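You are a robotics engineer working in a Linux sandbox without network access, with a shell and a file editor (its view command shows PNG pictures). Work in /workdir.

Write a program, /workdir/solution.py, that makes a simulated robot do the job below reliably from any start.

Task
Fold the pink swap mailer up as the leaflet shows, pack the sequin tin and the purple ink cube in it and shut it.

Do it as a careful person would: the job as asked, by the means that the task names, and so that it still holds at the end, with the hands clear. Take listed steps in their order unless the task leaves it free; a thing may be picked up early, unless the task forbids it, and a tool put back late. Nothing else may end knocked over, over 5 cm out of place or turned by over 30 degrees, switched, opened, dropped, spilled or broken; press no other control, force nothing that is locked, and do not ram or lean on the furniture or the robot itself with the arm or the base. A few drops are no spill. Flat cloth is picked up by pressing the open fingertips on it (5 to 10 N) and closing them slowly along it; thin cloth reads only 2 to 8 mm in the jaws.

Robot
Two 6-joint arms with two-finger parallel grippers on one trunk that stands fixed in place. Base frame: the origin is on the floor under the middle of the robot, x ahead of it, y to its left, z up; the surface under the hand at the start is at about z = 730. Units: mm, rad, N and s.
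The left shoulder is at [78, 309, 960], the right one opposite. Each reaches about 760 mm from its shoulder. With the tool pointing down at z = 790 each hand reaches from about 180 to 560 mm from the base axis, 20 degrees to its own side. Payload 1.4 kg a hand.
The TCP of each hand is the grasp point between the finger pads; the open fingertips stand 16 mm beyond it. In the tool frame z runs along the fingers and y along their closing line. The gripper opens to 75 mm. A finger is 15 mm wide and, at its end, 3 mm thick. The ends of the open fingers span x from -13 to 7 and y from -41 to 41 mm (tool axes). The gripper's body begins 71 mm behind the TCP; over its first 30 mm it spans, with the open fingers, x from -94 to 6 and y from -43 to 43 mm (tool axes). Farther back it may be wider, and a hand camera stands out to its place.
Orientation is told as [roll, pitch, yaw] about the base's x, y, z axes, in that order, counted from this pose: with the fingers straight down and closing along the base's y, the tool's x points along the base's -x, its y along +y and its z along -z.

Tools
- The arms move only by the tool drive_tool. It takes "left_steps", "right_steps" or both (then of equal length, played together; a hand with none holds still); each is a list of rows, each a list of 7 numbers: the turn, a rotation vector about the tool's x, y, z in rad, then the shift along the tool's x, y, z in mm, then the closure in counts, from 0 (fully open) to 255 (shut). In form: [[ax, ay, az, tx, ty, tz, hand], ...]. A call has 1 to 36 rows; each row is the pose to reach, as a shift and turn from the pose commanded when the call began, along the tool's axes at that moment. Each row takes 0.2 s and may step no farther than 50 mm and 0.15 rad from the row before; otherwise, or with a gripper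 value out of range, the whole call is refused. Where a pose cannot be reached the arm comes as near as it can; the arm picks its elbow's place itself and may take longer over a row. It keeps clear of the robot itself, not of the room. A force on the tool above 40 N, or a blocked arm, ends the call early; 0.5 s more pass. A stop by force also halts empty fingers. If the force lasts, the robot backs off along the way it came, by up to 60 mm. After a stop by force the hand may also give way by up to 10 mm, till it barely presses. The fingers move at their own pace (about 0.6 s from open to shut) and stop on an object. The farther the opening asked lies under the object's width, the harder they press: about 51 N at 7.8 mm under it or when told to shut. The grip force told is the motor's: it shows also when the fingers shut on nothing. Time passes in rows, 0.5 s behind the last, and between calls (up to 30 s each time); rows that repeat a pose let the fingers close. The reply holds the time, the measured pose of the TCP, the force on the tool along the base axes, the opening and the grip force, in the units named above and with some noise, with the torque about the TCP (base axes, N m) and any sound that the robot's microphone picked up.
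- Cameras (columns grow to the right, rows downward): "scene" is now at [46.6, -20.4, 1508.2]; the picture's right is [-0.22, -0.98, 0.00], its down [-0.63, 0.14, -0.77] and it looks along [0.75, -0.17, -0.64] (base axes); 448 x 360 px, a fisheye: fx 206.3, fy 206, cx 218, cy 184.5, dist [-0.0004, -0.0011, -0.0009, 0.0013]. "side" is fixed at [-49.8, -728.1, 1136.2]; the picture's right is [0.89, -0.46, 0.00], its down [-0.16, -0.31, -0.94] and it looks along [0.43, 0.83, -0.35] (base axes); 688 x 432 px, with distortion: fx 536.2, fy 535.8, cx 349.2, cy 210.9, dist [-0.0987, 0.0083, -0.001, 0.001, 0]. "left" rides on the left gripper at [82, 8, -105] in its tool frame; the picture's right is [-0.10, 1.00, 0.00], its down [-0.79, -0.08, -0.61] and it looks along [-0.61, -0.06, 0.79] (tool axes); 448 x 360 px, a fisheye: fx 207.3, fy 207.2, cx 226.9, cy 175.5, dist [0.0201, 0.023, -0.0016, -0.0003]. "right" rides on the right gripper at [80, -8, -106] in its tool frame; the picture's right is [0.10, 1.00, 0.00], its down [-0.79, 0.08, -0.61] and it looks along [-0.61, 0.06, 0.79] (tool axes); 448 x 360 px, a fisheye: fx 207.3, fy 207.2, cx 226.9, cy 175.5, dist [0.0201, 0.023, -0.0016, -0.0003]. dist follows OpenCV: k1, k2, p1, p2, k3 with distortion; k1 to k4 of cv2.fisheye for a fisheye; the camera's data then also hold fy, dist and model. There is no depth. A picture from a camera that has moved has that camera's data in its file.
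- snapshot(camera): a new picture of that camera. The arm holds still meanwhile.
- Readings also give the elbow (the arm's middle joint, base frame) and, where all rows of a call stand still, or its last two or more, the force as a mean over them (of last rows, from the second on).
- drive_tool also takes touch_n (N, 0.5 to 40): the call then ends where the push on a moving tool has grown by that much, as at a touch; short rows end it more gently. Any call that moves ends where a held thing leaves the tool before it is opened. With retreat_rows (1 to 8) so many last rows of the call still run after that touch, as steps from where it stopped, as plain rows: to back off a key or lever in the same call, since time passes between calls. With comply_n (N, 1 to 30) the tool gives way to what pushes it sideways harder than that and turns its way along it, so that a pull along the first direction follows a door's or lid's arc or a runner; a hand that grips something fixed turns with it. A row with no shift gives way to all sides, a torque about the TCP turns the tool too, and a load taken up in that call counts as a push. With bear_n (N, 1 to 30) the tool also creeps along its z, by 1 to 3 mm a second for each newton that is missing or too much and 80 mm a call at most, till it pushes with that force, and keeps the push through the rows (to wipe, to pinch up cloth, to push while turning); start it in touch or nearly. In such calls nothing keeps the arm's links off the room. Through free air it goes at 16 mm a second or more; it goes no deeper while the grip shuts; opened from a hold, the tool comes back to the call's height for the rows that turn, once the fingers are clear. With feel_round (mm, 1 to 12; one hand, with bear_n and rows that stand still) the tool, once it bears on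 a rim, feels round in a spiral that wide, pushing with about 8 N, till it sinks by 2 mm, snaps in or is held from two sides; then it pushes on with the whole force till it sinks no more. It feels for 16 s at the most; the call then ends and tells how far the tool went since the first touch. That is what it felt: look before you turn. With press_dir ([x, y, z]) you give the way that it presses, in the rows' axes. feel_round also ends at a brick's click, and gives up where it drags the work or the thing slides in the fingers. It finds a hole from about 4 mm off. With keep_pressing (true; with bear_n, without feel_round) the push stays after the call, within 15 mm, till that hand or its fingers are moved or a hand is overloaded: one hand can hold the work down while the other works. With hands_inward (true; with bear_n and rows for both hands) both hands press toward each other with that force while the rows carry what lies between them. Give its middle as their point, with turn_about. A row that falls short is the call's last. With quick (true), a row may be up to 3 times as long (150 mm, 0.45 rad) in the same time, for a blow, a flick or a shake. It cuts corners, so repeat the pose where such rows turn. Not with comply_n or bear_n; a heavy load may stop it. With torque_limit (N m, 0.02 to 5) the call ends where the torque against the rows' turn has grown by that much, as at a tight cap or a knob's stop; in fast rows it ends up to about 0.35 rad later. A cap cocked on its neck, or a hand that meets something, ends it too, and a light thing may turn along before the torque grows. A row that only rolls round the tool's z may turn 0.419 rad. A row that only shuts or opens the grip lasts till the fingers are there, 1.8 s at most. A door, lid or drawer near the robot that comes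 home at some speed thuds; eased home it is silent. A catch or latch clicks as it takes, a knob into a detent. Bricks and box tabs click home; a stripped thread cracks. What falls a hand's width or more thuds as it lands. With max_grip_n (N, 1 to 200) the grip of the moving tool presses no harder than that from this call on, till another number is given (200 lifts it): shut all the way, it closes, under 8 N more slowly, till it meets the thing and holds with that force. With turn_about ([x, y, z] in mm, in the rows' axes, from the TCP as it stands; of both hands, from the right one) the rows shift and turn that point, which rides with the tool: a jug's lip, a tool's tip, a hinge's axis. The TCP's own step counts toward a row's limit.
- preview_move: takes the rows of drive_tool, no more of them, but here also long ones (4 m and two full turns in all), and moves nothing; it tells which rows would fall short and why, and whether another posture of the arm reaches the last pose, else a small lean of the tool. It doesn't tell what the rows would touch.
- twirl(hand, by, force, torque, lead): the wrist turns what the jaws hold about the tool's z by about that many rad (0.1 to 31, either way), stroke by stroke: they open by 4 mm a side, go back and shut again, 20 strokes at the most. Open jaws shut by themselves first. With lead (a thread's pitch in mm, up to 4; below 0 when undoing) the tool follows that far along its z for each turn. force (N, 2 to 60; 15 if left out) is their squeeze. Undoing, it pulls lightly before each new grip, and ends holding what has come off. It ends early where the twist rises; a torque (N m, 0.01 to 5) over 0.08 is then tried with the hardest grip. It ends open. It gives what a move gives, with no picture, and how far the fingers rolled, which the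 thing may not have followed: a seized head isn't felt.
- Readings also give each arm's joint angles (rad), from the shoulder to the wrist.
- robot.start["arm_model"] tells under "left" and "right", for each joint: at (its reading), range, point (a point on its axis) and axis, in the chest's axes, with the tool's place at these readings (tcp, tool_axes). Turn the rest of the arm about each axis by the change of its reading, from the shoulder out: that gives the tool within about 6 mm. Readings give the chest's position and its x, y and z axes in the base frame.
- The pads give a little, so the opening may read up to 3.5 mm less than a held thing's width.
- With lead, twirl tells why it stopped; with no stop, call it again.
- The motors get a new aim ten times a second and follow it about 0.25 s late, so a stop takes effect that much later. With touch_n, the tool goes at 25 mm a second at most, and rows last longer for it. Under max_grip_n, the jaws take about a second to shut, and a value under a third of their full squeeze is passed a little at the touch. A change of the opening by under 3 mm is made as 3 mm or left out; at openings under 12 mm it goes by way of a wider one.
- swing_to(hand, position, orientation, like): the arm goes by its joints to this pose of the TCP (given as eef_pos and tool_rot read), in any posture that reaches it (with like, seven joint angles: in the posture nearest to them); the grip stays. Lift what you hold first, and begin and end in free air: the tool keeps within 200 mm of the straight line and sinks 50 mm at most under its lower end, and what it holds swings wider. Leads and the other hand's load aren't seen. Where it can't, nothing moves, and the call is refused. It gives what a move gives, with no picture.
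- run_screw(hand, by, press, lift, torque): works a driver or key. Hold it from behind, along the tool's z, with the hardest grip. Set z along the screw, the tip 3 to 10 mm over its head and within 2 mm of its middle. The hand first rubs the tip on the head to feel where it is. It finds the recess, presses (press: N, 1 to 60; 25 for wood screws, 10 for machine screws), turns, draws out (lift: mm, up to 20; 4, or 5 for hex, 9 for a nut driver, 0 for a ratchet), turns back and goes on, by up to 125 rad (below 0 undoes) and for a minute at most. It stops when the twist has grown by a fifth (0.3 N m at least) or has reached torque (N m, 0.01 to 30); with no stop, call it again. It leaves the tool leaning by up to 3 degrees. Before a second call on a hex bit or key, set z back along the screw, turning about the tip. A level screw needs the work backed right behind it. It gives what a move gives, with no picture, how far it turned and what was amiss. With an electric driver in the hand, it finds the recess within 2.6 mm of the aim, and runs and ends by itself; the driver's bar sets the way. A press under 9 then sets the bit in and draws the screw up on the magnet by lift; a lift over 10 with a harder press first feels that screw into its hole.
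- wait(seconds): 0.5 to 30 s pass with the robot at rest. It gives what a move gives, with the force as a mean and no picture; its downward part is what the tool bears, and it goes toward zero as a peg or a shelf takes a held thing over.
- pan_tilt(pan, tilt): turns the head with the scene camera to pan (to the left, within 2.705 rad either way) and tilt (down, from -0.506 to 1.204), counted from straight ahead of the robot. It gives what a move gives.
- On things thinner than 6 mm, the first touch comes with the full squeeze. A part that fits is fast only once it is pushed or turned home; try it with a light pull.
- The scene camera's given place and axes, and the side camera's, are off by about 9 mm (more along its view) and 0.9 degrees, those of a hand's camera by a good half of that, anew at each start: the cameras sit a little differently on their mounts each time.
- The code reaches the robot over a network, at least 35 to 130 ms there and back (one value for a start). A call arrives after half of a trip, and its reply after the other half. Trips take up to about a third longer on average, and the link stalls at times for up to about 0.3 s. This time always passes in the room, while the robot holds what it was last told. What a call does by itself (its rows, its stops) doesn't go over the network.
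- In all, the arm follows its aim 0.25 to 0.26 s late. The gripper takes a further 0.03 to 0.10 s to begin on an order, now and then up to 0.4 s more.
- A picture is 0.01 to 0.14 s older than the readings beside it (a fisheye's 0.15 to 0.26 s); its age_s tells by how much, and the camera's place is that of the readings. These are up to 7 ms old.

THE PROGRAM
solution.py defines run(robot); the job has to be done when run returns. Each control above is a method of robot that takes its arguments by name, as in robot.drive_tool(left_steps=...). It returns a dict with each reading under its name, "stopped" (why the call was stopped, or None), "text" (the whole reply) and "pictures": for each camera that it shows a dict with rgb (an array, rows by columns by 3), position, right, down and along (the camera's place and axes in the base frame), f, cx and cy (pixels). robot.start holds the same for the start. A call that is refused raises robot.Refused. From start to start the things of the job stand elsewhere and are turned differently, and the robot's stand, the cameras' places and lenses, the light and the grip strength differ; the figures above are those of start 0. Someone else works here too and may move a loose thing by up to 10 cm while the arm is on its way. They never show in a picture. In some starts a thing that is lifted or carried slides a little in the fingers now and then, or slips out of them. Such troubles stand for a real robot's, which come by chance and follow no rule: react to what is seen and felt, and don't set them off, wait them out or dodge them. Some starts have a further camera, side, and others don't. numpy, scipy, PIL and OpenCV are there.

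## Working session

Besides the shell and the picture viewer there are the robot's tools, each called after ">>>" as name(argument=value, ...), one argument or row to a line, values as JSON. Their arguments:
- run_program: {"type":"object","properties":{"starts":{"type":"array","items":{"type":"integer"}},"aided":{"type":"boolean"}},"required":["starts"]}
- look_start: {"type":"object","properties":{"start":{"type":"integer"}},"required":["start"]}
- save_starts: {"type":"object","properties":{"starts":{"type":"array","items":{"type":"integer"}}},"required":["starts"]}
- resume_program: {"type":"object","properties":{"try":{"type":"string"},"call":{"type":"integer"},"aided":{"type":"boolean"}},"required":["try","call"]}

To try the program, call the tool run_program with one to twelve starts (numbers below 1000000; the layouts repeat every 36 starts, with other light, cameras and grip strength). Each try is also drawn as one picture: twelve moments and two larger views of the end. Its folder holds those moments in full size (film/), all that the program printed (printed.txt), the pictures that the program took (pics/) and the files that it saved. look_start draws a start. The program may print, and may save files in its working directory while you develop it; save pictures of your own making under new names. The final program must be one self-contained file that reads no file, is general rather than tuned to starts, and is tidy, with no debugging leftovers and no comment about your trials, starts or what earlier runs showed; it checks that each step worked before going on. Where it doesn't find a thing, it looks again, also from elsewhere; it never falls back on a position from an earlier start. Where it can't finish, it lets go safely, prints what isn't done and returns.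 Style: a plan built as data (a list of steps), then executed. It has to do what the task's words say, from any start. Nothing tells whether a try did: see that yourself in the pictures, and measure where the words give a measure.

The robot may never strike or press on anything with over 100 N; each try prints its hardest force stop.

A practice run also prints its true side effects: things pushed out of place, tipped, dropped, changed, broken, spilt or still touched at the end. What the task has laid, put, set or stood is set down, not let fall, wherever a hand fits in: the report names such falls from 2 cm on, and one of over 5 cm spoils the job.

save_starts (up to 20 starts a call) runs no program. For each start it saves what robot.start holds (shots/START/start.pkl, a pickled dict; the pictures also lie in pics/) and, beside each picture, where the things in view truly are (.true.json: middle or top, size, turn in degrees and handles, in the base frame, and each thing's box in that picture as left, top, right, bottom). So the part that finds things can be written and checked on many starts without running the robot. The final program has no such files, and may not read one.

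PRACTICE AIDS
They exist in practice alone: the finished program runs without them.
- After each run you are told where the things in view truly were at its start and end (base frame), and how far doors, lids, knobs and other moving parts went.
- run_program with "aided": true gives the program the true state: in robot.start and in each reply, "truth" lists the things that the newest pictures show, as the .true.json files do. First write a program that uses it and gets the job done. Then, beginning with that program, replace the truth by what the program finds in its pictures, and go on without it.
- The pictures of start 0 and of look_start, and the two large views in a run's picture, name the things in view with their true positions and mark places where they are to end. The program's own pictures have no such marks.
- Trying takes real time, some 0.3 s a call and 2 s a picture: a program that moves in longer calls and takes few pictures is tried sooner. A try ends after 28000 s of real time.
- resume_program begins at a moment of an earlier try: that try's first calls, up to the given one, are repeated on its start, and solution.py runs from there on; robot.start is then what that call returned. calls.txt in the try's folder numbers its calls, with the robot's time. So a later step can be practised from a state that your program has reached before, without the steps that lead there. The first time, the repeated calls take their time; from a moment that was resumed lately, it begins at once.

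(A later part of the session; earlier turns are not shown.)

>>> run_program(
  starts=[27],
  aided=true,
)

```text
start 27: the program ran to its end; ended at 80 s after 51 calls; force stops 0; side effects: none; picture: runs/059_start27/film.png
truly, at the start (base frame, mm): pink swap mailer middle [518.0, -6.0, 731.0], turned 136.0 degrees; sequin tin middle [459.0, -359.0, 739.0], turned -91.0 degrees; pink swap mailer inside top [515.0, -9.0, 732.0], turned 136.0 degrees; purple ink cube middle [519.0, 186.0, 739.0], turned -39.0 degrees; teal pennant middle [482.0, 485.0, 738.0], turned -90.0 degrees; pink pennant middle [482.0, 585.0, 738.0], turned -90.0 degrees; purple pennant middle [552.0, 460.0, 738.0], turned -90.0 degrees; yellow pennant middle [552.0, 535.0, 738.0], turned -90.0 degrees; beige release board middle [587.0, 532.0, 732.0], turned -90.0 degrees; letter r sticker middle [622.0, 485.0, 738.0], turned -90.0 degrees; pink swap mailer tuck flap middle [364.0, -163.0, 731.0], turned to -0.0 degrees (shut 90.0, open 0.0); pink swap mailer right inner wall middle [406.0, 104.0, 731.0], turned to 0.0 degrees (shut 90.0, open 0.0); letter c sticker middle [622.0, 585.0, 738.0], turned -90.0 degrees
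truly, at the end (base frame, mm): pink swap mailer middle [518.0, -6.0, 731.0], turned 136.0 degrees; sequin tin middle [459.0, -359.0, 739.0], turned -91.0 degrees; pink swap mailer inside top [515.0, -9.0, 732.0], turned 136.0 degrees; purple ink cube middle [519.0, 186.0, 739.0], turned -39.0 degrees; pink swap mailer right front ear middle [498.0, 117.0, 731.0], turned to -0.0 degrees (shut 90.0, open 0.0); pink swap mailer right wall top middle [424.0, 86.0, 731.0], turned to 0.0 degrees (shut 90.0, open 0.0); pink swap mailer right inner wall middle [406.0, 104.0, 731.0], turned to 0.0 degrees (shut 90.0, open 0.0); pink swap mailer right outer wall middle [443.0, 67.0, 731.0], turned to -0.0 degrees (shut 90.0, open 0.0); pink swap mailer front wall middle [570.0, 47.0, 731.0], turned to 0.0 degrees (shut 90.0, open 0.0); pink swap mailer left lid wing middle [476.0, -177.0, 731.0], turned to 0.0 degrees (shut 90.0, open 0.0); pink swap mailer right back ear middle [395.0, 12.0, 731.0], turned to 0.0 degrees (shut 90.0, open 0.0); pink swap mailer tuck flap middle [364.0, -163.0, 731.0], turned to -0.0 degrees (shut 90.0, open 0.0); pink swap mailer left front ear middle [641.0, -24.0, 731.0], turned to -0.0 degrees (shut 90.0, open 0.0); pink swap mailer left back ear middle [538.0, -129.0, 731.0], turned to 0.0 degrees (shut 90.0, open 0.0); pink swap mailer back wall middle [465.0, -60.0, 731.0], turned to -0.0 degrees (shut 90.0, open 0.0); pink swap mailer lid middle [413.0, -112.0, 731.0], turned to -0.0 degrees (shut 90.0, open 0.0)
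truly, parts that move: pink swap mailer tuck flap turns from 90 (shut) to 0 (open) degrees: -0 at the start, -0 to -0 on the way, -0 at the end; pink swap mailer right inner wall turns from 90 (shut) to 0 (open) degrees: 0 at the start, 0 to 0 on the way, 0 at the end; pink swap mailer left lid wing turns from 90 (shut) to 0 (open) degrees: 0 at the start, 0 to 0 on the way, 0 at the end; pink swap mailer lid turns from 90 (shut) to 0 (open) degrees: -0 at the start, -0 to -0 on the way, -0 at the end; pink swap mailer right lid wing turns from 90 (shut) to 0 (open) degrees: 0 at the start, 0 to 0 on the way, 0 at the end; pink swap mailer left back ear turns from 90 (shut) to 0 (open) degrees: 0 at the start, 0 to 0 on the way, 0 at the end; pink swap mailer back wall turns from 90 (shut) to 0 (open) degrees: -0 at the start, -0 to -0 on the way, -0 at the end; pink swap mailer right wall top turns from 90 (shut) to 0 (open) degrees: 0 at the start, 0 to 0 on the way, 0 at the end
```

```bash
cd /workdir && wc -l src/* dev/*.py
```

```text
    89 src/10_base.py
   103 src/20_arm.py
    98 src/30_card.py
   132 src/40_view.py
   157 src/50_belief.py
   174 src/60_motion.py
   107 src/70_job.py
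    46 src/80_setup.py
    24 src/99_plan.py
    50 dev/box.py
    28 dev/cal1.py
    36 dev/cal2.py
    69 dev/cal3.py
    38 dev/collfit.py
    16 dev/dry.py
   125 dev/exp.py
    38 dev/fing.py
    61 dev/harness.py
    65 dev/kin.py
   930 dev/main.py
    26 dev/olddata.py
    66 dev/prim.py
    58 dev/tmpl.py
    55 dev/util.py
    30 dev/v1.py
    14 dev/viz.py
  2635 total
```

```bash
cd /workdir && cat src/10_base.py src/20_arm.py src/30_card.py
```

```text
"""Folds a flat mailer into a box, packs a tin and an ink cube in it and shuts it.

The arms are soft and their readings are off, so one running estimate (Belief) holds the errors
of both arms and of the head camera together with the mailer's place and its 16 crease angles,
and every picture refines it. The job itself is the list PLAN at the end of this file.

Lengths are in mm, forces in N, joint angles in rad and all other angles in degrees. The mailer's
own frame lies under the middle of its base: x to its right, y to its back (the lid's side), z up.
"""
import itertools
from collections import namedtuple
from functools import lru_cache

import cv2
import numpy as np
from scipy.optimize import least_squares
from scipy.spatial.transform import Rotation

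HANDS = ("left", "right")
SIDE = {"left": -1, "right": 1}
TABLE = 730.0
X, Y, Z = np.eye(3)
CELL = 5  # of the map of the table
GROUND = np.stack(np.broadcast_arrays(np.arange(100, 900, CELL)[:, None], np.arange(-650, 650, CELL), TABLE), -1)


class Trouble(Exception):
    """A step cannot go on as it was meant to."""


# ---------------------------------------------------------------- geometry

def pose(place=(0, 0, 0), axes=np.eye(3)):
    T = np.eye(4)
    T[:3, :3], T[:3, 3] = axes, place
    return T


def inv(T):
    return pose(-T[:3, :3].T @ T[:3, 3], T[:3, :3].T)


def apply(T, points):
    return np.asarray(points, float) @ T[:3, :3].T + T[:3, 3]


def spin(vector):
    return cv2.Rodrigues(np.asarray(vector, float))[0]


def turn(axis, degrees):
    return spin(axis * np.radians(degrees))


def rotvec(R):
    return Rotation.from_matrix(R).as_rotvec()


def blend(A, B, t):
    axes = spin(t * rotvec(B[:3, :3] @ A[:3, :3].T)) @ A[:3, :3]
    return pose(A[:3, 3] + t * (B[:3, 3] - A[:3, 3]), axes)


def on_table(x, y, yaw=0):
    return pose((x, y, TABLE), turn(Z, yaw))


def cell(points):
    """The rows and columns of the table's map in which the points lie."""
    index = np.round((np.asarray(points)[..., :2] - GROUND[0, 0, :2]) / CELL).astype(int)
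    return tuple(np.clip(index, 0, np.subtract(GROUND.shape[:2], 1)).T)


def cs(degrees):
    return np.array([np.cos(np.radians(degrees)), np.sin(np.radians(degrees))])


def wrap(degrees, period=360):
    return (degrees + period / 2) % period - period / 2


def norm(v):
    return np.linalg.norm(v, axis=-1)


def unit(v):
    return v / (norm(v)[..., None] + 1e-12)


# ---------------------------------------------------------------- the arms

SHOULDER = {"left": np.array([60., 300, 960]), "right": np.array([60., -300, 960])}
LINKS = np.array([(0, 0, 0), (20, 0, 0), (0, 0, 264), (-60, 0, 245), (0, 0, 74), (0, 0, 0), (44, 0, 166.)])
AXES = np.array([Z, Y, Y, Y, X, Z, 0 * Z])
LIMITS = np.array([(-2.5, 2.5), (-1.536, 2.059), (.035, 3.054), (-1.536, 1.536), (-1.536, 1.536), (-2.059, 2.059)])
MID_POSTURE = np.array([0, .7, 1.4, .7, 0, 0, 0])
STIFFNESS = np.array([80, 80, 80, 10, 10, 10]) * 1000.  # of the joints, N mm per rad
NO_ERROR = np.zeros((7, 8))  # for each joint and the tool: a turn, a shift, a gain and a sag
TIP = np.array([1.25, 0, 16])  # middle of the fingers' end, in the tool frame

# Balls (x, y, z, radius) that cover the arm, by the index of the frame that carries them.
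BALLS = {index: np.array(balls, float) for index, balls in {
    6: [(1, 0, 10, 7), (-6, 0, -14, 13), (-20, 0, -45, 24), (-6, 32, -78, 10), (-6, -32, -78, 10),
        (-86, 33, -78, 11), (-86, -33, -78, 11), (-44, 0, -85, 32), (-44, 0, -120, 33), (-44, 0, -155, 33),
        (10, 0, -120, 10), (35, 0, -120, 7), (60, 0, -120, 7), (88, 0, -118, 20)],
    3: [(-3, 12, 9, 39), (-3, -12, 9, 39), (-72, 12, 55, 22), (-72, -12, 55, 22), (-72, 12, 89, 22),
        (-72, -12, 89, 22), (-35, 0, 57, 31)],
    2: [(-48, 0, 196, 34), (-46, 0, 145, 34), (-34, 0, 87, 40), (-8, 0, 31, 36)],
    1: [(0, 0, z, 38) for z in (60, 110, 160, 210, 264)]}.items()}
RADII = np.concatenate([balls[:, 3] for balls in BALLS.values()])
BEHIND_PALM = slice(7, None)


def arm_frames(hand, q, error=NO_ERROR):
    """The frames of the six joints and of the tool."""
    q = np.append(q, 0)
    bend = q - MID_POSTURE
    angles = q + error[:, 6] * bend + error[:, 7] * bend ** 2 / 2
    T, frames = pose(SHOULDER[hand]), []
    for link, axis, angle, e in zip(LINKS, AXES, angles, error):
        T = T @ pose(link + e[3:6], spin(e[:3]) @ spin(axis * angle))
        frames.append(T)
    return frames


def joints_for(hand, T):
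    """The joint angles that read as tool pose T, and how far they are from the nearest limit."""
    R = T[:3, :3]
    wrist = T[:3, 3] - R @ LINKS[6] - SHOULDER[hand]
    swing = np.arctan2(wrist[1], wrist[0])
    out, across, up = spin(-swing * Z) @ R
    pitch = np.arctan2(out[2], up[2]) % (2 * np.pi)
    r = np.hypot(*wrist[:2]) - LINKS[1, 0] - LINKS[4, 2] * np.sin(pitch)
    z = wrist[2] - LINKS[4, 2] * np.cos(pitch)
    upper, fore = norm(LINKS[2:4])
    cosine = (r * r + z * z - upper ** 2 - fore ** 2) / (2 * upper * fore)
    bend = np.arccos(np.clip(cosine, -1, 1))
    lift = np.arctan2(r, z) - np.arctan2(fore * np.sin(bend), upper + fore * np.cos(bend))
    elbow = bend + np.arctan2(-LINKS[3, 0], LINKS[3, 2])
    q = np.array([swing, lift, elbow, pitch - lift - elbow, -np.arcsin(np.clip(across[2], -1, 1)),
                  np.arctan2(across[0], across[1])])
    return q, min(*(q - LIMITS[:, 0]), *(LIMITS[:, 1] - q), bend - .2 - max(cosine - 1, 0))


def levers(frames, point):
    """How the point moves with each joint (6 x 3)."""
    F = np.array(frames[:6])
    return np.cross(np.einsum("jab,jb->ja", F[:, :3, :3], AXES[:6]), point - F[:, :3, 3])


def error_jacobian(frames, q):
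    """How the tool turns and shifts with each of the arm's errors (6 x 56)."""
    J = np.zeros((6, 7, 8))
    for j, (F, bend) in enumerate(zip(frames, np.append(q, 0) - MID_POSTURE)):
        before = frames[j - 1][:3, :3] if j else np.eye(3)
        axis, reach = F[:3, :3] @ AXES[j], frames[-1][:3, 3] - F[:3, 3]
        J[:3, j, :3], J[3:, j, :3], J[3:, j, 3:6] = before, np.cross(before.T, reach).T, before
        J[:, j, 6:] = np.outer(np.r_[axis, np.cross(axis, reach)], [bend, bend ** 2 / 2])
    return J.reshape(6, -1)


def error_spread():
    spread = np.tile([.0067] * 3 + [.9] * 3 + [.008, .0055], (7, 1))
    spread[:, :3] = np.hypot(spread[:, :3], AXES * np.radians([1.5, 2, 2, 4, 4, 5, 0])[:, None])
    spread[0, 3:6], spread[6, :3], spread[6, 3:6] = 8, .01, 3
    return spread.ravel()


def arm_balls(frames):
    return np.vstack([apply(frames[index], balls[:, :3]) for index, balls in BALLS.items()])


def gap_between(a, b):
    return (norm(a[:, None] - b) - RADII - RADII[:, None]).min()


def gap_to_pedestal(balls):
    beyond = balls[:, ::2] - (164, 865)
    return (norm(np.maximum(beyond, 0)) + np.minimum(beyond.max(1), 0) - RADII).min()


@lru_cache(None)
def gripper_parts(gap):
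    """Points on the two fingers and on the palm, in the tool frame."""
    finger = np.array([(x, min(gap / 2 + y, max(43, gap / 2 + 12)), 16 - back)
                       for back in (0, 6, 12, 20, 28, 38, 48, 58, 68, 78)
                       for x in np.linspace(-4 - .95 * back, 6.5, 2 + back // 12)
                       for y in (0, np.interp(back, (0, 28, 68, 87), (2.4, 7.5, 24, 28)))])
    palm = np.array([(x, y, z) for x in np.linspace(-94, 8, 8) for y in np.linspace(-46, 46, 8) for z in (-66, -88)])
    return finger, finger * (1, -1, 1), np.vstack([palm, [(-20, -36, -140), (-20, 36, -140)]])


# ---------------------------------------------------------------- the mailer

Panel = namedtuple("Panel", "name parent hinge outline")


def cut_panels():
    """The panels as they lie in the flat blank, each after the one that it hangs on."""
    def mirrored(points):
        return [(-x, y) for x, y in points[::-1]]

    middle = [("base", None, (0, 0), [(80.8, -51), (80.8, 51)]),
              ("front", "base", (0, -51), [(4.5, -89), (10.3, -95), (11, -98.7), (78.5, -98.7), (78.5, -51)]),
              ("back", "base", (0, 51), [(78.5, 51), (78.5, 99)]),
              ("lid", "back", (0, 99), [(72.3, 99), (72.3, 198.5)]),
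              ("tuck", "lid", (0, 198.5), [(67.8, 198.5), (67.8, 218), (65.2, 227.9), (58, 236.5), (46, 240.4)])]
    panels = [Panel(name, parent, hinge, half + mirrored(half)) for name, parent, hinge, half in middle]
    ear = [(78.5, 53), (121, 53), (124.4, 57), (124.4, 82), (100, 96), (78.5, 97.5)]
    wing = [(72.3, 101), (85.3, 106), (93, 113.1), (99.6, 121.7), (105.3, 130.8), (111.6, 143), (111.6, 180),
            (72.3, 193.5)]
    inner = [(133.7, -48.7), (179, -45.8), (179, -11), (181.5, -8), (181.5, 8), (179, 11), (179, 45.8), (133.7, 48.7)]
    for side, sign in SIDE.items():
        for name, parent, hinge, outline in (
                ("front ear", "front", 78.5, [(x, -y) for x, y in ear[::-1]]),
                ("back ear", "back", 78.5, ear),
                ("wing", "lid", 72.3, wing),
                ("outer", "base", 80.8, [(80.8, -52.3), (128.8, -52.3), (128.8, 52.3), (80.8, 52.3)]),
                ("top", side + " outer", 128.8, [(128.8, -49), (133.7, -49), (133.7, 49), (128.8, 49)]),
                ("inner", side + " top", 133.7, inner)):
            panels.append(Panel(f"{side} {name}", parent, (sign * hinge, 0), outline if sign > 0 else mirrored(outline)))
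    return panels


class Card:
    """The shape of the mailer: where its panels, faces and edges are for given crease angles."""

    def __init__(self):
        panels = cut_panels()
        self.names = [panel.name for panel in panels]
        self.parents = [0] + [self.names.index(panel.parent) for panel in panels[1:]]
        self.hinges = np.array([(*panel.hinge, 0) for panel in panels], float)
        self.axes = np.cross(unit(self.hinges), Z)
        self.moves_with = np.eye(len(panels))
        self.labels = np.full((1000, 1000), -1, np.int16)
        self.sides = np.tile([0, 0, 1e3], (len(panels), 12, 1))
        self.rims, marks = [], []
        for k, panel in enumerate(panels):
            self.moves_with[k] = np.maximum(self.moves_with[k], self.moves_with[self.parents[k]])
            outline = np.array(panel.outline, float)
            cv2.fillPoly(self.labels, [np.int32(np.round(2 * outline + 500))], k)
            hull = cv2.convexHull(np.float32(outline))[:, 0]
            outward = unit(np.roll(hull, -1, 0) - hull)[:, ::-1] * (1, -1)
            self.sides[k, :len(hull)] = np.c_[outward, (outward * hull).sum(1)]
            rim = []
            for a, b in zip(outline, np.roll(outline, -1, 0)):
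                rim += [(*p, 0) for p in np.linspace(a, b, int(norm(b - a) / 15) + 2)[:-1]]
                count = int(norm(b - a) / 6)
                marks += [(k, *(a + (b - a) * (i + .5) / count), 0, *unit(b - a), 0) for i in range(count)]
            self.rims.append(np.array(rim))
        marks = np.array(marks)
        owner, parents = marks[:, 0].astype(int), np.array(self.parents)
        beside = self.label_at(marks[:, 1:4] + 1.5 * np.cross(marks[:, 4:], Z))
        keep = (beside <= 0) | (parents[beside] != owner)
        self.owner, self.marks, self.along = owner[keep], marks[keep, 1:4], marks[keep, 4:]
        self.on_crease = (beside == parents[owner])[keep]

    def label_at(self, flat):
        cell = np.clip(np.nan_to_num(2 * flat[..., :2] + 500.5), 0, 999).astype(int)
        return self.labels[cell[..., 1], cell[..., 0]]

    def frames(self, box, angles):
        """For each panel, the motion from the flat blank to the base frame."""
        frames = [box @ pose(.75 * Z)]
        for parent, hinge, axis, angle in zip(self.parents[1:], self.hinges[1:], self.axes[1:], angles):
            R = turn(axis, angle)
            frames.append(frames[parent] @ pose(hinge - R @ hinge, R))
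        return np.array(frames)

    @staticmethod
    def flatten(frames, points):
        return (points - frames[:, None, :3, 3]) @ frames[:, :3, :3]

    def distances(self, frames, points):
        """From each panel to each point."""
        flat = self.flatten(frames, points)
        beside = (flat[..., :2] @ self.sides[..., :2].transpose(0, 2, 1) - self.sides[:, None, :, 2]).max(2)
        return np.hypot(np.maximum(beside, 0), flat[..., 2])

    def hides(self, frames, points, eye):
        flat, eye = self.flatten(frames, points), self.flatten(frames, eye[None])
        share = flat[..., 2] / (flat[..., 2] - eye[..., 2] + 1e-9)
        hit = self.label_at(flat + share[..., None] * (eye - flat)) == np.arange(len(frames))[:, None]
        return (hit & (share > 0) & (share < 1) & (abs(flat[..., 2]) > .9)).any(0)


CARD = Card()
CREASES = CARD.names[1:]
```

```bash
cd /workdir && cat src/40_view.py src/50_belief.py
```

```text
# ---------------------------------------------------------------- pictures

Edges = namedtuple("Edges", "panel point pixel normal outer")


def sample(image, pixels):
    pixels = np.float32(pixels)
    return cv2.remap(image, pixels[..., 0], pixels[..., 1], cv2.INTER_LINEAR)


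class View:
    """One picture from a fisheye camera. T is where that camera is believed to have been."""

    def __init__(self, name, data, q=None):
        self.name, self.q, self.rgb = name, q, data["rgb"]
        self.focal, self.centre = np.array([data["f"], data["fy"]]), np.array([data["cx"], data["cy"]])
        self.lens = np.r_[np.asarray(data["dist"])[::-1], 1]
        axes = Rotation.from_matrix(np.column_stack([data["right"], data["down"], data["along"]])).as_matrix()
        self.T = self.told = pose(data["position"], axes)
        self.smooth = cv2.GaussianBlur(np.float32(self.rgb), (0, 0), .7)
        red, green, blue = cv2.split(self.smooth)
        self.layers = cv2.merge([red, .6 * red + .4 * blue - green])
        red, green, blue = cv2.split(np.log(self.smooth + 12))
        self.pink = np.clip((np.minimum(.6 * red + .4 * blue - green, blue - green + .25) - .05) / .1, -1, 1)
        self.pink *= np.minimum(self.smooth.max(2) / 30, 1)
        rows, columns = np.indices(red.shape)
        self.known = np.float32(np.hypot(columns - self.centre[0], rows - self.centre[1]) < 1.1 * self.focal[0])

    def project(self, points, T=None):
        local = apply(inv(self.T if T is None else T), points)
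        angle = np.minimum(np.arctan2(norm(local[..., :2]), local[..., 2]), 2)
        return self.centre + self.focal * unit(local[..., :2]) * (angle * np.polyval(self.lens, angle ** 2))[..., None]

    def hide_arm(self, frames, gap, own):
        """Marks the pixels that an arm covers as telling nothing."""
        for part in gripper_parts(round(gap)):
            points = apply(frames[-1], part)
            if apply(inv(self.T), points)[:, 2].min() > 0:
                hull = cv2.convexHull(np.int32(self.project(points)))
                cv2.fillPoly(self.known, [hull], 0)
                cv2.polylines(self.known, [hull], True, 0, 3 if own else 5)
        if not own:
            balls = arm_balls(frames)[BEHIND_PALM]
            for ball, pixel, radius in zip(apply(inv(self.T), balls), self.project(balls), RADII[BEHIND_PALM]):
                size = self.focal[0] * (radius + 8) / norm(ball)
                if ball[2] > 0:
                    cv2.circle(self.known, (int(pixel[0]), int(pixel[1])), int(size), 0, -1)

    def silhouette(self, frames):
        mask = np.zeros(self.pink.shape, np.uint8)
        pixels = np.int32(16 * self.project(np.vstack([apply(F, rim) for F, rim in zip(frames, CARD.rims)])))
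        for rim in np.split(pixels, np.cumsum([len(rim) for rim in CARD.rims])[:-1]):
            if norm(rim / 16 - self.centre).min() < 1.2 * self.focal[0]:
                cv2.fillPoly(mask, [rim], 255, shift=4)
        return mask

    def edges(self, frames, angles, mask):
        """The points on the card's rims and bent creases that this picture should show."""
        F, eye = frames[CARD.owner], self.T[:3, 3]
        point = np.einsum("nab,nb->na", F[:, :3, :3], CARD.marks) + F[:, :3, 3]
        point += .5 * F[:, :3, 2] * np.sign(((eye - point) * F[:, :3, 2]).sum(1))[:, None]
        pixel = self.project(point)
        along = self.project(point + np.einsum("nab,nb->na", F[:, :3, :3], CARD.along)) - pixel
        normal = unit(along)[:, ::-1] * (1, -1)
        flanks = pixel[:, None] + np.array([-2.5, 2.5])[:, None] * normal[:, None]
        card = sample(mask, flanks) > 127
        keep = (card.any(1) & (sample(self.known, flanks).min(1) > .9) & ~CARD.hides(frames, point, eye)
                & ~(CARD.on_crease & (abs(angles[CARD.owner - 1]) < 30)))
        normal[~card[:, 0]] *= -1
        return Edges(CARD.owner[keep], point[keep], pixel[keep], normal[keep], ~card.all(1)[keep])

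    def seek(self, edges, reach):
        """For each edge point: how far off the edge shows within its reach (pixels), and how plainly (0 to 1)."""
        reach = np.broadcast_to(reach, len(edges.pixel))[:, None]
        steps = np.arange(-np.ceil(reach.max()) - 2, np.ceil(reach.max()) + 2.1, .5)
        spots = edges.pixel[:, None] + steps[:, None] * edges.normal[:, None]
        values, pink, known = sample(self.layers, spots), sample(self.pink, spots), sample(self.known, spots)
        drop = values[:, 1:-5] - values[:, 5:-1]
        inner = abs(drop[..., 0]) / (values[:, 3:-3, 0].mean(1, keepdims=True) + 20) / .2
        outer = drop[..., 1] / (values[:, :-6, 0] + 20) / .1 * (pink[:, :-6] > -.3) * (pink[:, 6:] < .8)
        strength = np.where(edges.outer[:, None], outer, inner) * (known[:, :-6] * known[:, 6:] > .9)
        before, here, after = strength[:, :-2], strength[:, 1:-1], strength[:, 2:]
        offset = steps[4:-4] + np.clip(.25 * (after - before) / (2 * here - before - after + 1e-6), -.25, .25)
        plain = np.minimum(here, 1) * (here >= before) * (here >= after) * (abs(offset) <= reach)
        best = np.arange(len(plain)), (plain * (1 - .5 * (offset / reach) ** 2)).argmax(1)
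        return offset[best], plain[best]

    def likeness(self, frames, angles):
        """How well the mailer in that shape explains this picture."""
        mask = self.silhouette(frames)
        pixels_per_mm = self.focal[0] / max(norm(frames[0, :3, 3] - self.T[:3, 3]), 170)
        score = float((self.pink * self.known)[mask > 0].sum()) / (40 * pixels_per_mm)
        edges = self.edges(frames, angles, mask)
        if len(edges.pixel):
            offset, plain = self.seek(edges, 3)
            score += pixels_per_mm * (plain * (1 - offset ** 2 / 14) - .35).sum()
        return score

    def slopes(self, points, normals):
        """How far each point's picture moves along its normal for a shift along x, y and z."""
        moved = self.project(points[:, None] + .1 * np.eye(3)) - self.project(points)[:, None]
        return 10 * (moved * normals[:, None]).sum(2)


def camera_mount(view, mount, gap):
    """Where a hand camera truly sits, from the outline of its own open fingers."""
    marks = []
    for sign in (1, -1):
        marks += [(6.5, sign * (gap / 2 + np.interp(z, (-52, -12, 16), (24.6, 7.7, 2.5))), z, 0, sign, .17 + .23 * (z < -12))
                  for z in np.r_[np.linspace(13, -9, 8), np.linspace(-18, -44, 8)]]
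        marks += [(-4 - .95 * (16 - z), sign * gap / 2, z, 0, -sign, 0) for z in np.linspace(13, 2, 8)]
        marks += [(6.5, sign * (gap / 2 + y), 16, 0, 0, 1) for y in (.8, 1, 1.2, 1.4)]
    points, outward = np.hsplit(np.array(marks), 2)
    along = np.where(outward[:, 2:] == 0, (.95, 0, 1), np.cross(X, outward))
    grey, shift = cv2.GaussianBlur(np.float32(view.rgb).mean(2), (0, 0), .5), np.zeros(3)
    for stage, reach in enumerate((9, 5, 10, 3, 3)):
        T = pose(shift) @ mount
        pixel = view.project(points, T)
        normal = unit(view.project(points + .1 * along, T) - pixel)[:, ::-1] * (1, -1)
        normal *= np.sign(((view.project(points + .1 * outward, T) - pixel) * normal).sum(1))[:, None]
        steps = np.arange(-reach - 2, reach + 2.01, .25)
        values = sample(grey, pixel[:, None] + steps[:, None] * normal[:, None])
        rise = (values[:, 12:-4] - values[:, 4:-12]) * (values[:, :-16] < 90)
        near = abs(np.arange(rise.shape[1]) - rise.argmax(1)[:, None]) < 8
        weight = np.maximum(rise - .6 * rise.max(1, keepdims=True), 0) * near + 1e-9
        found = pixel + (weight @ steps[8:-8] / weight.sum(1))[:, None] * normal
        use = (rise.max(1) > 15) & ((outward[:, 2] < 1) | (stage > 1))
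        shift = least_squares(lambda s: np.r_[((view.project(points, pose(s) @ mount) - found) * normal).sum(1)[use], s / 8],
                              shift, loss="soft_l1", f_scale=.5).x
    return pose(shift) @ mount


# ---------------------------------------------------------------- the running estimate

PLACE, TILT, ANGLES = slice(0, 3), slice(3, 6), slice(6, 22)
ERRORS = {"left": slice(22, 78), "right": slice(78, 134), "scene": slice(134, 140)}
SLOT = {name: ANGLES.start + k for k, name in enumerate(CREASES)}
SHAKE = np.array([.0008] * 3 + [.8] * 3)  # of a camera, from one picture to the next


class Belief:
    """A Kalman filter over the mailer's place (x, y, yaw), lift and tilt, its creases, and the robot's errors."""

    def __init__(self):
        spread = np.r_[np.ones(ANGLES.stop), error_spread(), error_spread(), [.016] * 3, [10] * 3]
        self.x, self.P = np.zeros(len(spread)), np.diag(spread ** 2)
        self.mount = {}
        self.settled = dict.fromkeys(CREASES, 0.)  # creases that lie flat or are locked

    def __getitem__(self, crease):
        return self.x[SLOT[crease]]

    @property
    def box(self):
        return on_table(*self.x[PLACE])

    def spread(self, crease):
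        return np.sqrt(self.P[SLOT[crease], SLOT[crease]])

    def error(self, hand):
        return self.x[ERRORS[hand]].reshape(NO_ERROR.shape)

    def panels(self, x=None):
        x = self.x if x is None else x
        lift, *tilt = x[TILT]
        return CARD.frames(on_table(*x[PLACE]) @ pose(lift * Z, spin(np.radians([*tilt, 0]))), x[ANGLES])

    def doubt(self, slots, spread, value=None):
        """Forgets what was known about these numbers, but for a value and its spread."""
        slots = np.atleast_1d(np.arange(len(self.x))[slots])
        self.P[slots], self.P[:, slots] = 0, 0
        self.P[slots, slots] = np.square(spread)
        if value is not None:
            self.x[slots] = value

    def expect(self, crease, value, spread=8):
        self.settled.pop(crease, None)
        self.doubt(SLOT[crease], spread, value)

    def allow(self, shift, held):
        """The mailer may have moved by about this many mm since the last look."""
        self.P[PLACE, PLACE] += np.diag(np.square([shift, shift, shift / 2]))
        self.P[ANGLES, ANGLES] += np.eye(len(CREASES)) * min(shift, 4) ** 2
        self.doubt(TILT, [3, 3, 2] if held else [.3, .15, .15], 0)
        for crease, value in self.settled.items():
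            self.doubt(SLOT[crease], 2 if held or value else .5, value)

    def aim(self, view):
        """Sets the view's camera pose. Returns its pivot and how it turns and shifts with the errors."""
        if view.name == "scene":
            error = self.x[ERRORS["scene"]]
            view.T = pose(view.told[:3, 3] + error[3:], spin(error[:3]) @ view.told[:3, :3])
            return view.T[:3, 3], np.eye(6)
        frames = arm_frames(view.name, view.q, self.error(view.name))
        view.T = frames[-1] @ self.mount[view.name]
        return frames[-1][:3, 3], error_jacobian(frames, view.q)

    def likeness(self, views, x=None):
        x = self.x if x is None else x
        frames = self.panels(x)
        return sum(view.likeness(frames, x[ANGLES]) for view in views)

    def scan(self, views, slot, values):
        """Tries the values for one number and keeps the one that fits the pictures best."""
        scores = []
        for value in values:
            x = self.x.copy()
            x[slot] = value
            scores.append(self.likeness(views, x) - .03 * abs(value - self.x[slot]))
        self.x[slot] = values[int(np.argmax(scores))]

    def measure(self, view, shake, reach):
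        """The edges' offsets in one picture, how they change with the state and the shake, and the share found."""
        pivot, by_error = self.aim(view)
        view.T = pose(pivot + shake[3:], spin(shake[:3])) @ pose(-pivot) @ view.T
        frames = self.panels()
        edges = view.edges(frames, self.x[ANGLES], view.silhouette(frames))
        if len(edges.pixel) < 5:
            return None
        slope = view.slopes(edges.point, edges.normal)
        axes = np.einsum("kab,kb->ka", frames[:, :3, :3], CARD.axes)
        hinges = np.einsum("kab,kb->ka", frames[:, :3, :3], CARD.hinges) + frames[:, :3, 3]
        moment = np.cross(edges.point[:, None] - hinges, slope[:, None]) * np.pi / 180
        by_shake = -np.c_[np.cross(edges.point - pivot, slope), slope]
        J = np.zeros((len(slope), len(self.x)))
        J[:, PLACE] = np.c_[slope[:, :2], moment[:, 0, 2]]
        J[:, TILT] = np.c_[slope[:, 2], moment[:, 0] @ frames[0, :3, :2]]
        J[:, ANGLES] = ((moment * axes).sum(2) * CARD.moves_with[edges.panel])[:, 1:]
        J[:, ERRORS[view.name]] = by_shake @ by_error
        reach = np.clip(2.5 * np.sqrt(((J @ self.P) * J).sum(1)) + 2, 2.5, reach)
        offset, plain = view.seek(edges, reach)
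        weight = np.where(plain > .25, plain, 0) * np.where(edges.outer, 1, np.minimum(3 / reach, 1) ** 2)
        weight /= 1.5 + (slope ** 2).sum(1)
        return J, by_shake, offset, weight, reach, ((plain > .25) & (abs(offset) < 1.5))[edges.outer]

    def fit(self, views, prior, reaches=(30, 24, 18, 12, 8, 5, 3, 2.5)):
        """Pulls the estimate onto the card's edges. Returns the share of its outline found, and the new covariance."""
        size = len(self.x)
        knowledge = np.diag(np.r_[np.zeros(size), np.tile(SHAKE ** -2, len(views))])
        knowledge[:size, :size] = np.linalg.inv(self.P)
        change, normal, found = np.r_[self.x - prior, np.zeros(6 * len(views))], knowledge, []
        for reach in reaches:
            rows = []
            for k, view in enumerate(views):
                own = slice(size + 6 * k, size + 6 * k + 6)
                seen = self.measure(view, change[own], reach)
                if seen:
                    J = np.zeros((len(seen[0]), len(change)))
                    J[:, :size], J[:, own] = seen[:2]
                    rows.append((J, *seen[2:]))
            if not rows:
                break
            J, offset, weight, reach, found = (np.concatenate(column) for column in zip(*rows))
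            step = np.zeros(len(change))
            for slack in (1, 3, 5):
                trust = weight / (1 + ((offset - J @ step) / np.maximum(reach / slack, .7)) ** 2)
                normal = knowledge + J.T @ (trust[:, None] * J)
                step = np.linalg.solve(normal, J.T @ (trust * offset) - knowledge @ change)
            change += step
            self.x = prior + change[:size]
        for view in views:
            self.aim(view)
        return np.sum(found) / max(len(found), 30), np.linalg.inv(normal)[:size, :size]

    def search(self, view):
        """Finds the mailer, in its believed shape, anywhere in a picture of the head camera."""
        self.aim(view)
        ground = view.project(GROUND)
        seen, best = np.pad(sample(view.pink * view.known, ground), 60), None
        x, (row, column) = self.x.copy(), cell((400, 0))
        for yaw in range(-180, 180, 5):
            x[PLACE] = *GROUND[row, column, :2], yaw
            shape = np.float32(sample(view.silhouette(self.panels(x)), ground[row - 60:row + 61, column - 60:column + 61])) / 255
            pattern = shape - .6 * cv2.GaussianBlur(shape, (0, 0), 5)
            _, score, _, (j, i) = cv2.minMaxLoc(cv2.matchTemplate(seen, pattern, cv2.TM_CCORR))
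            best = max(best or (score,), (score, *GROUND[i, j, :2], yaw))
        self.doubt(PLACE, [12, 12, 5], best[1:])

    def update(self, views, unsure):
        """Takes in pictures. unsure gives, for some creases, the range in which they have to be sought."""
        prior = self.x.copy()
        share, P = self.fit(views, prior)
        for crease, (low, high) in unsure.items():
            self.scan(views, SLOT[crease], np.r_[self[crease], np.arange(low, high + 1, 3.)])
            prior[SLOT[crease]] = self[crease]
            share, P = self.fit(views, prior, (12, 8, 5, 3, 2.5))
        return share, P
```

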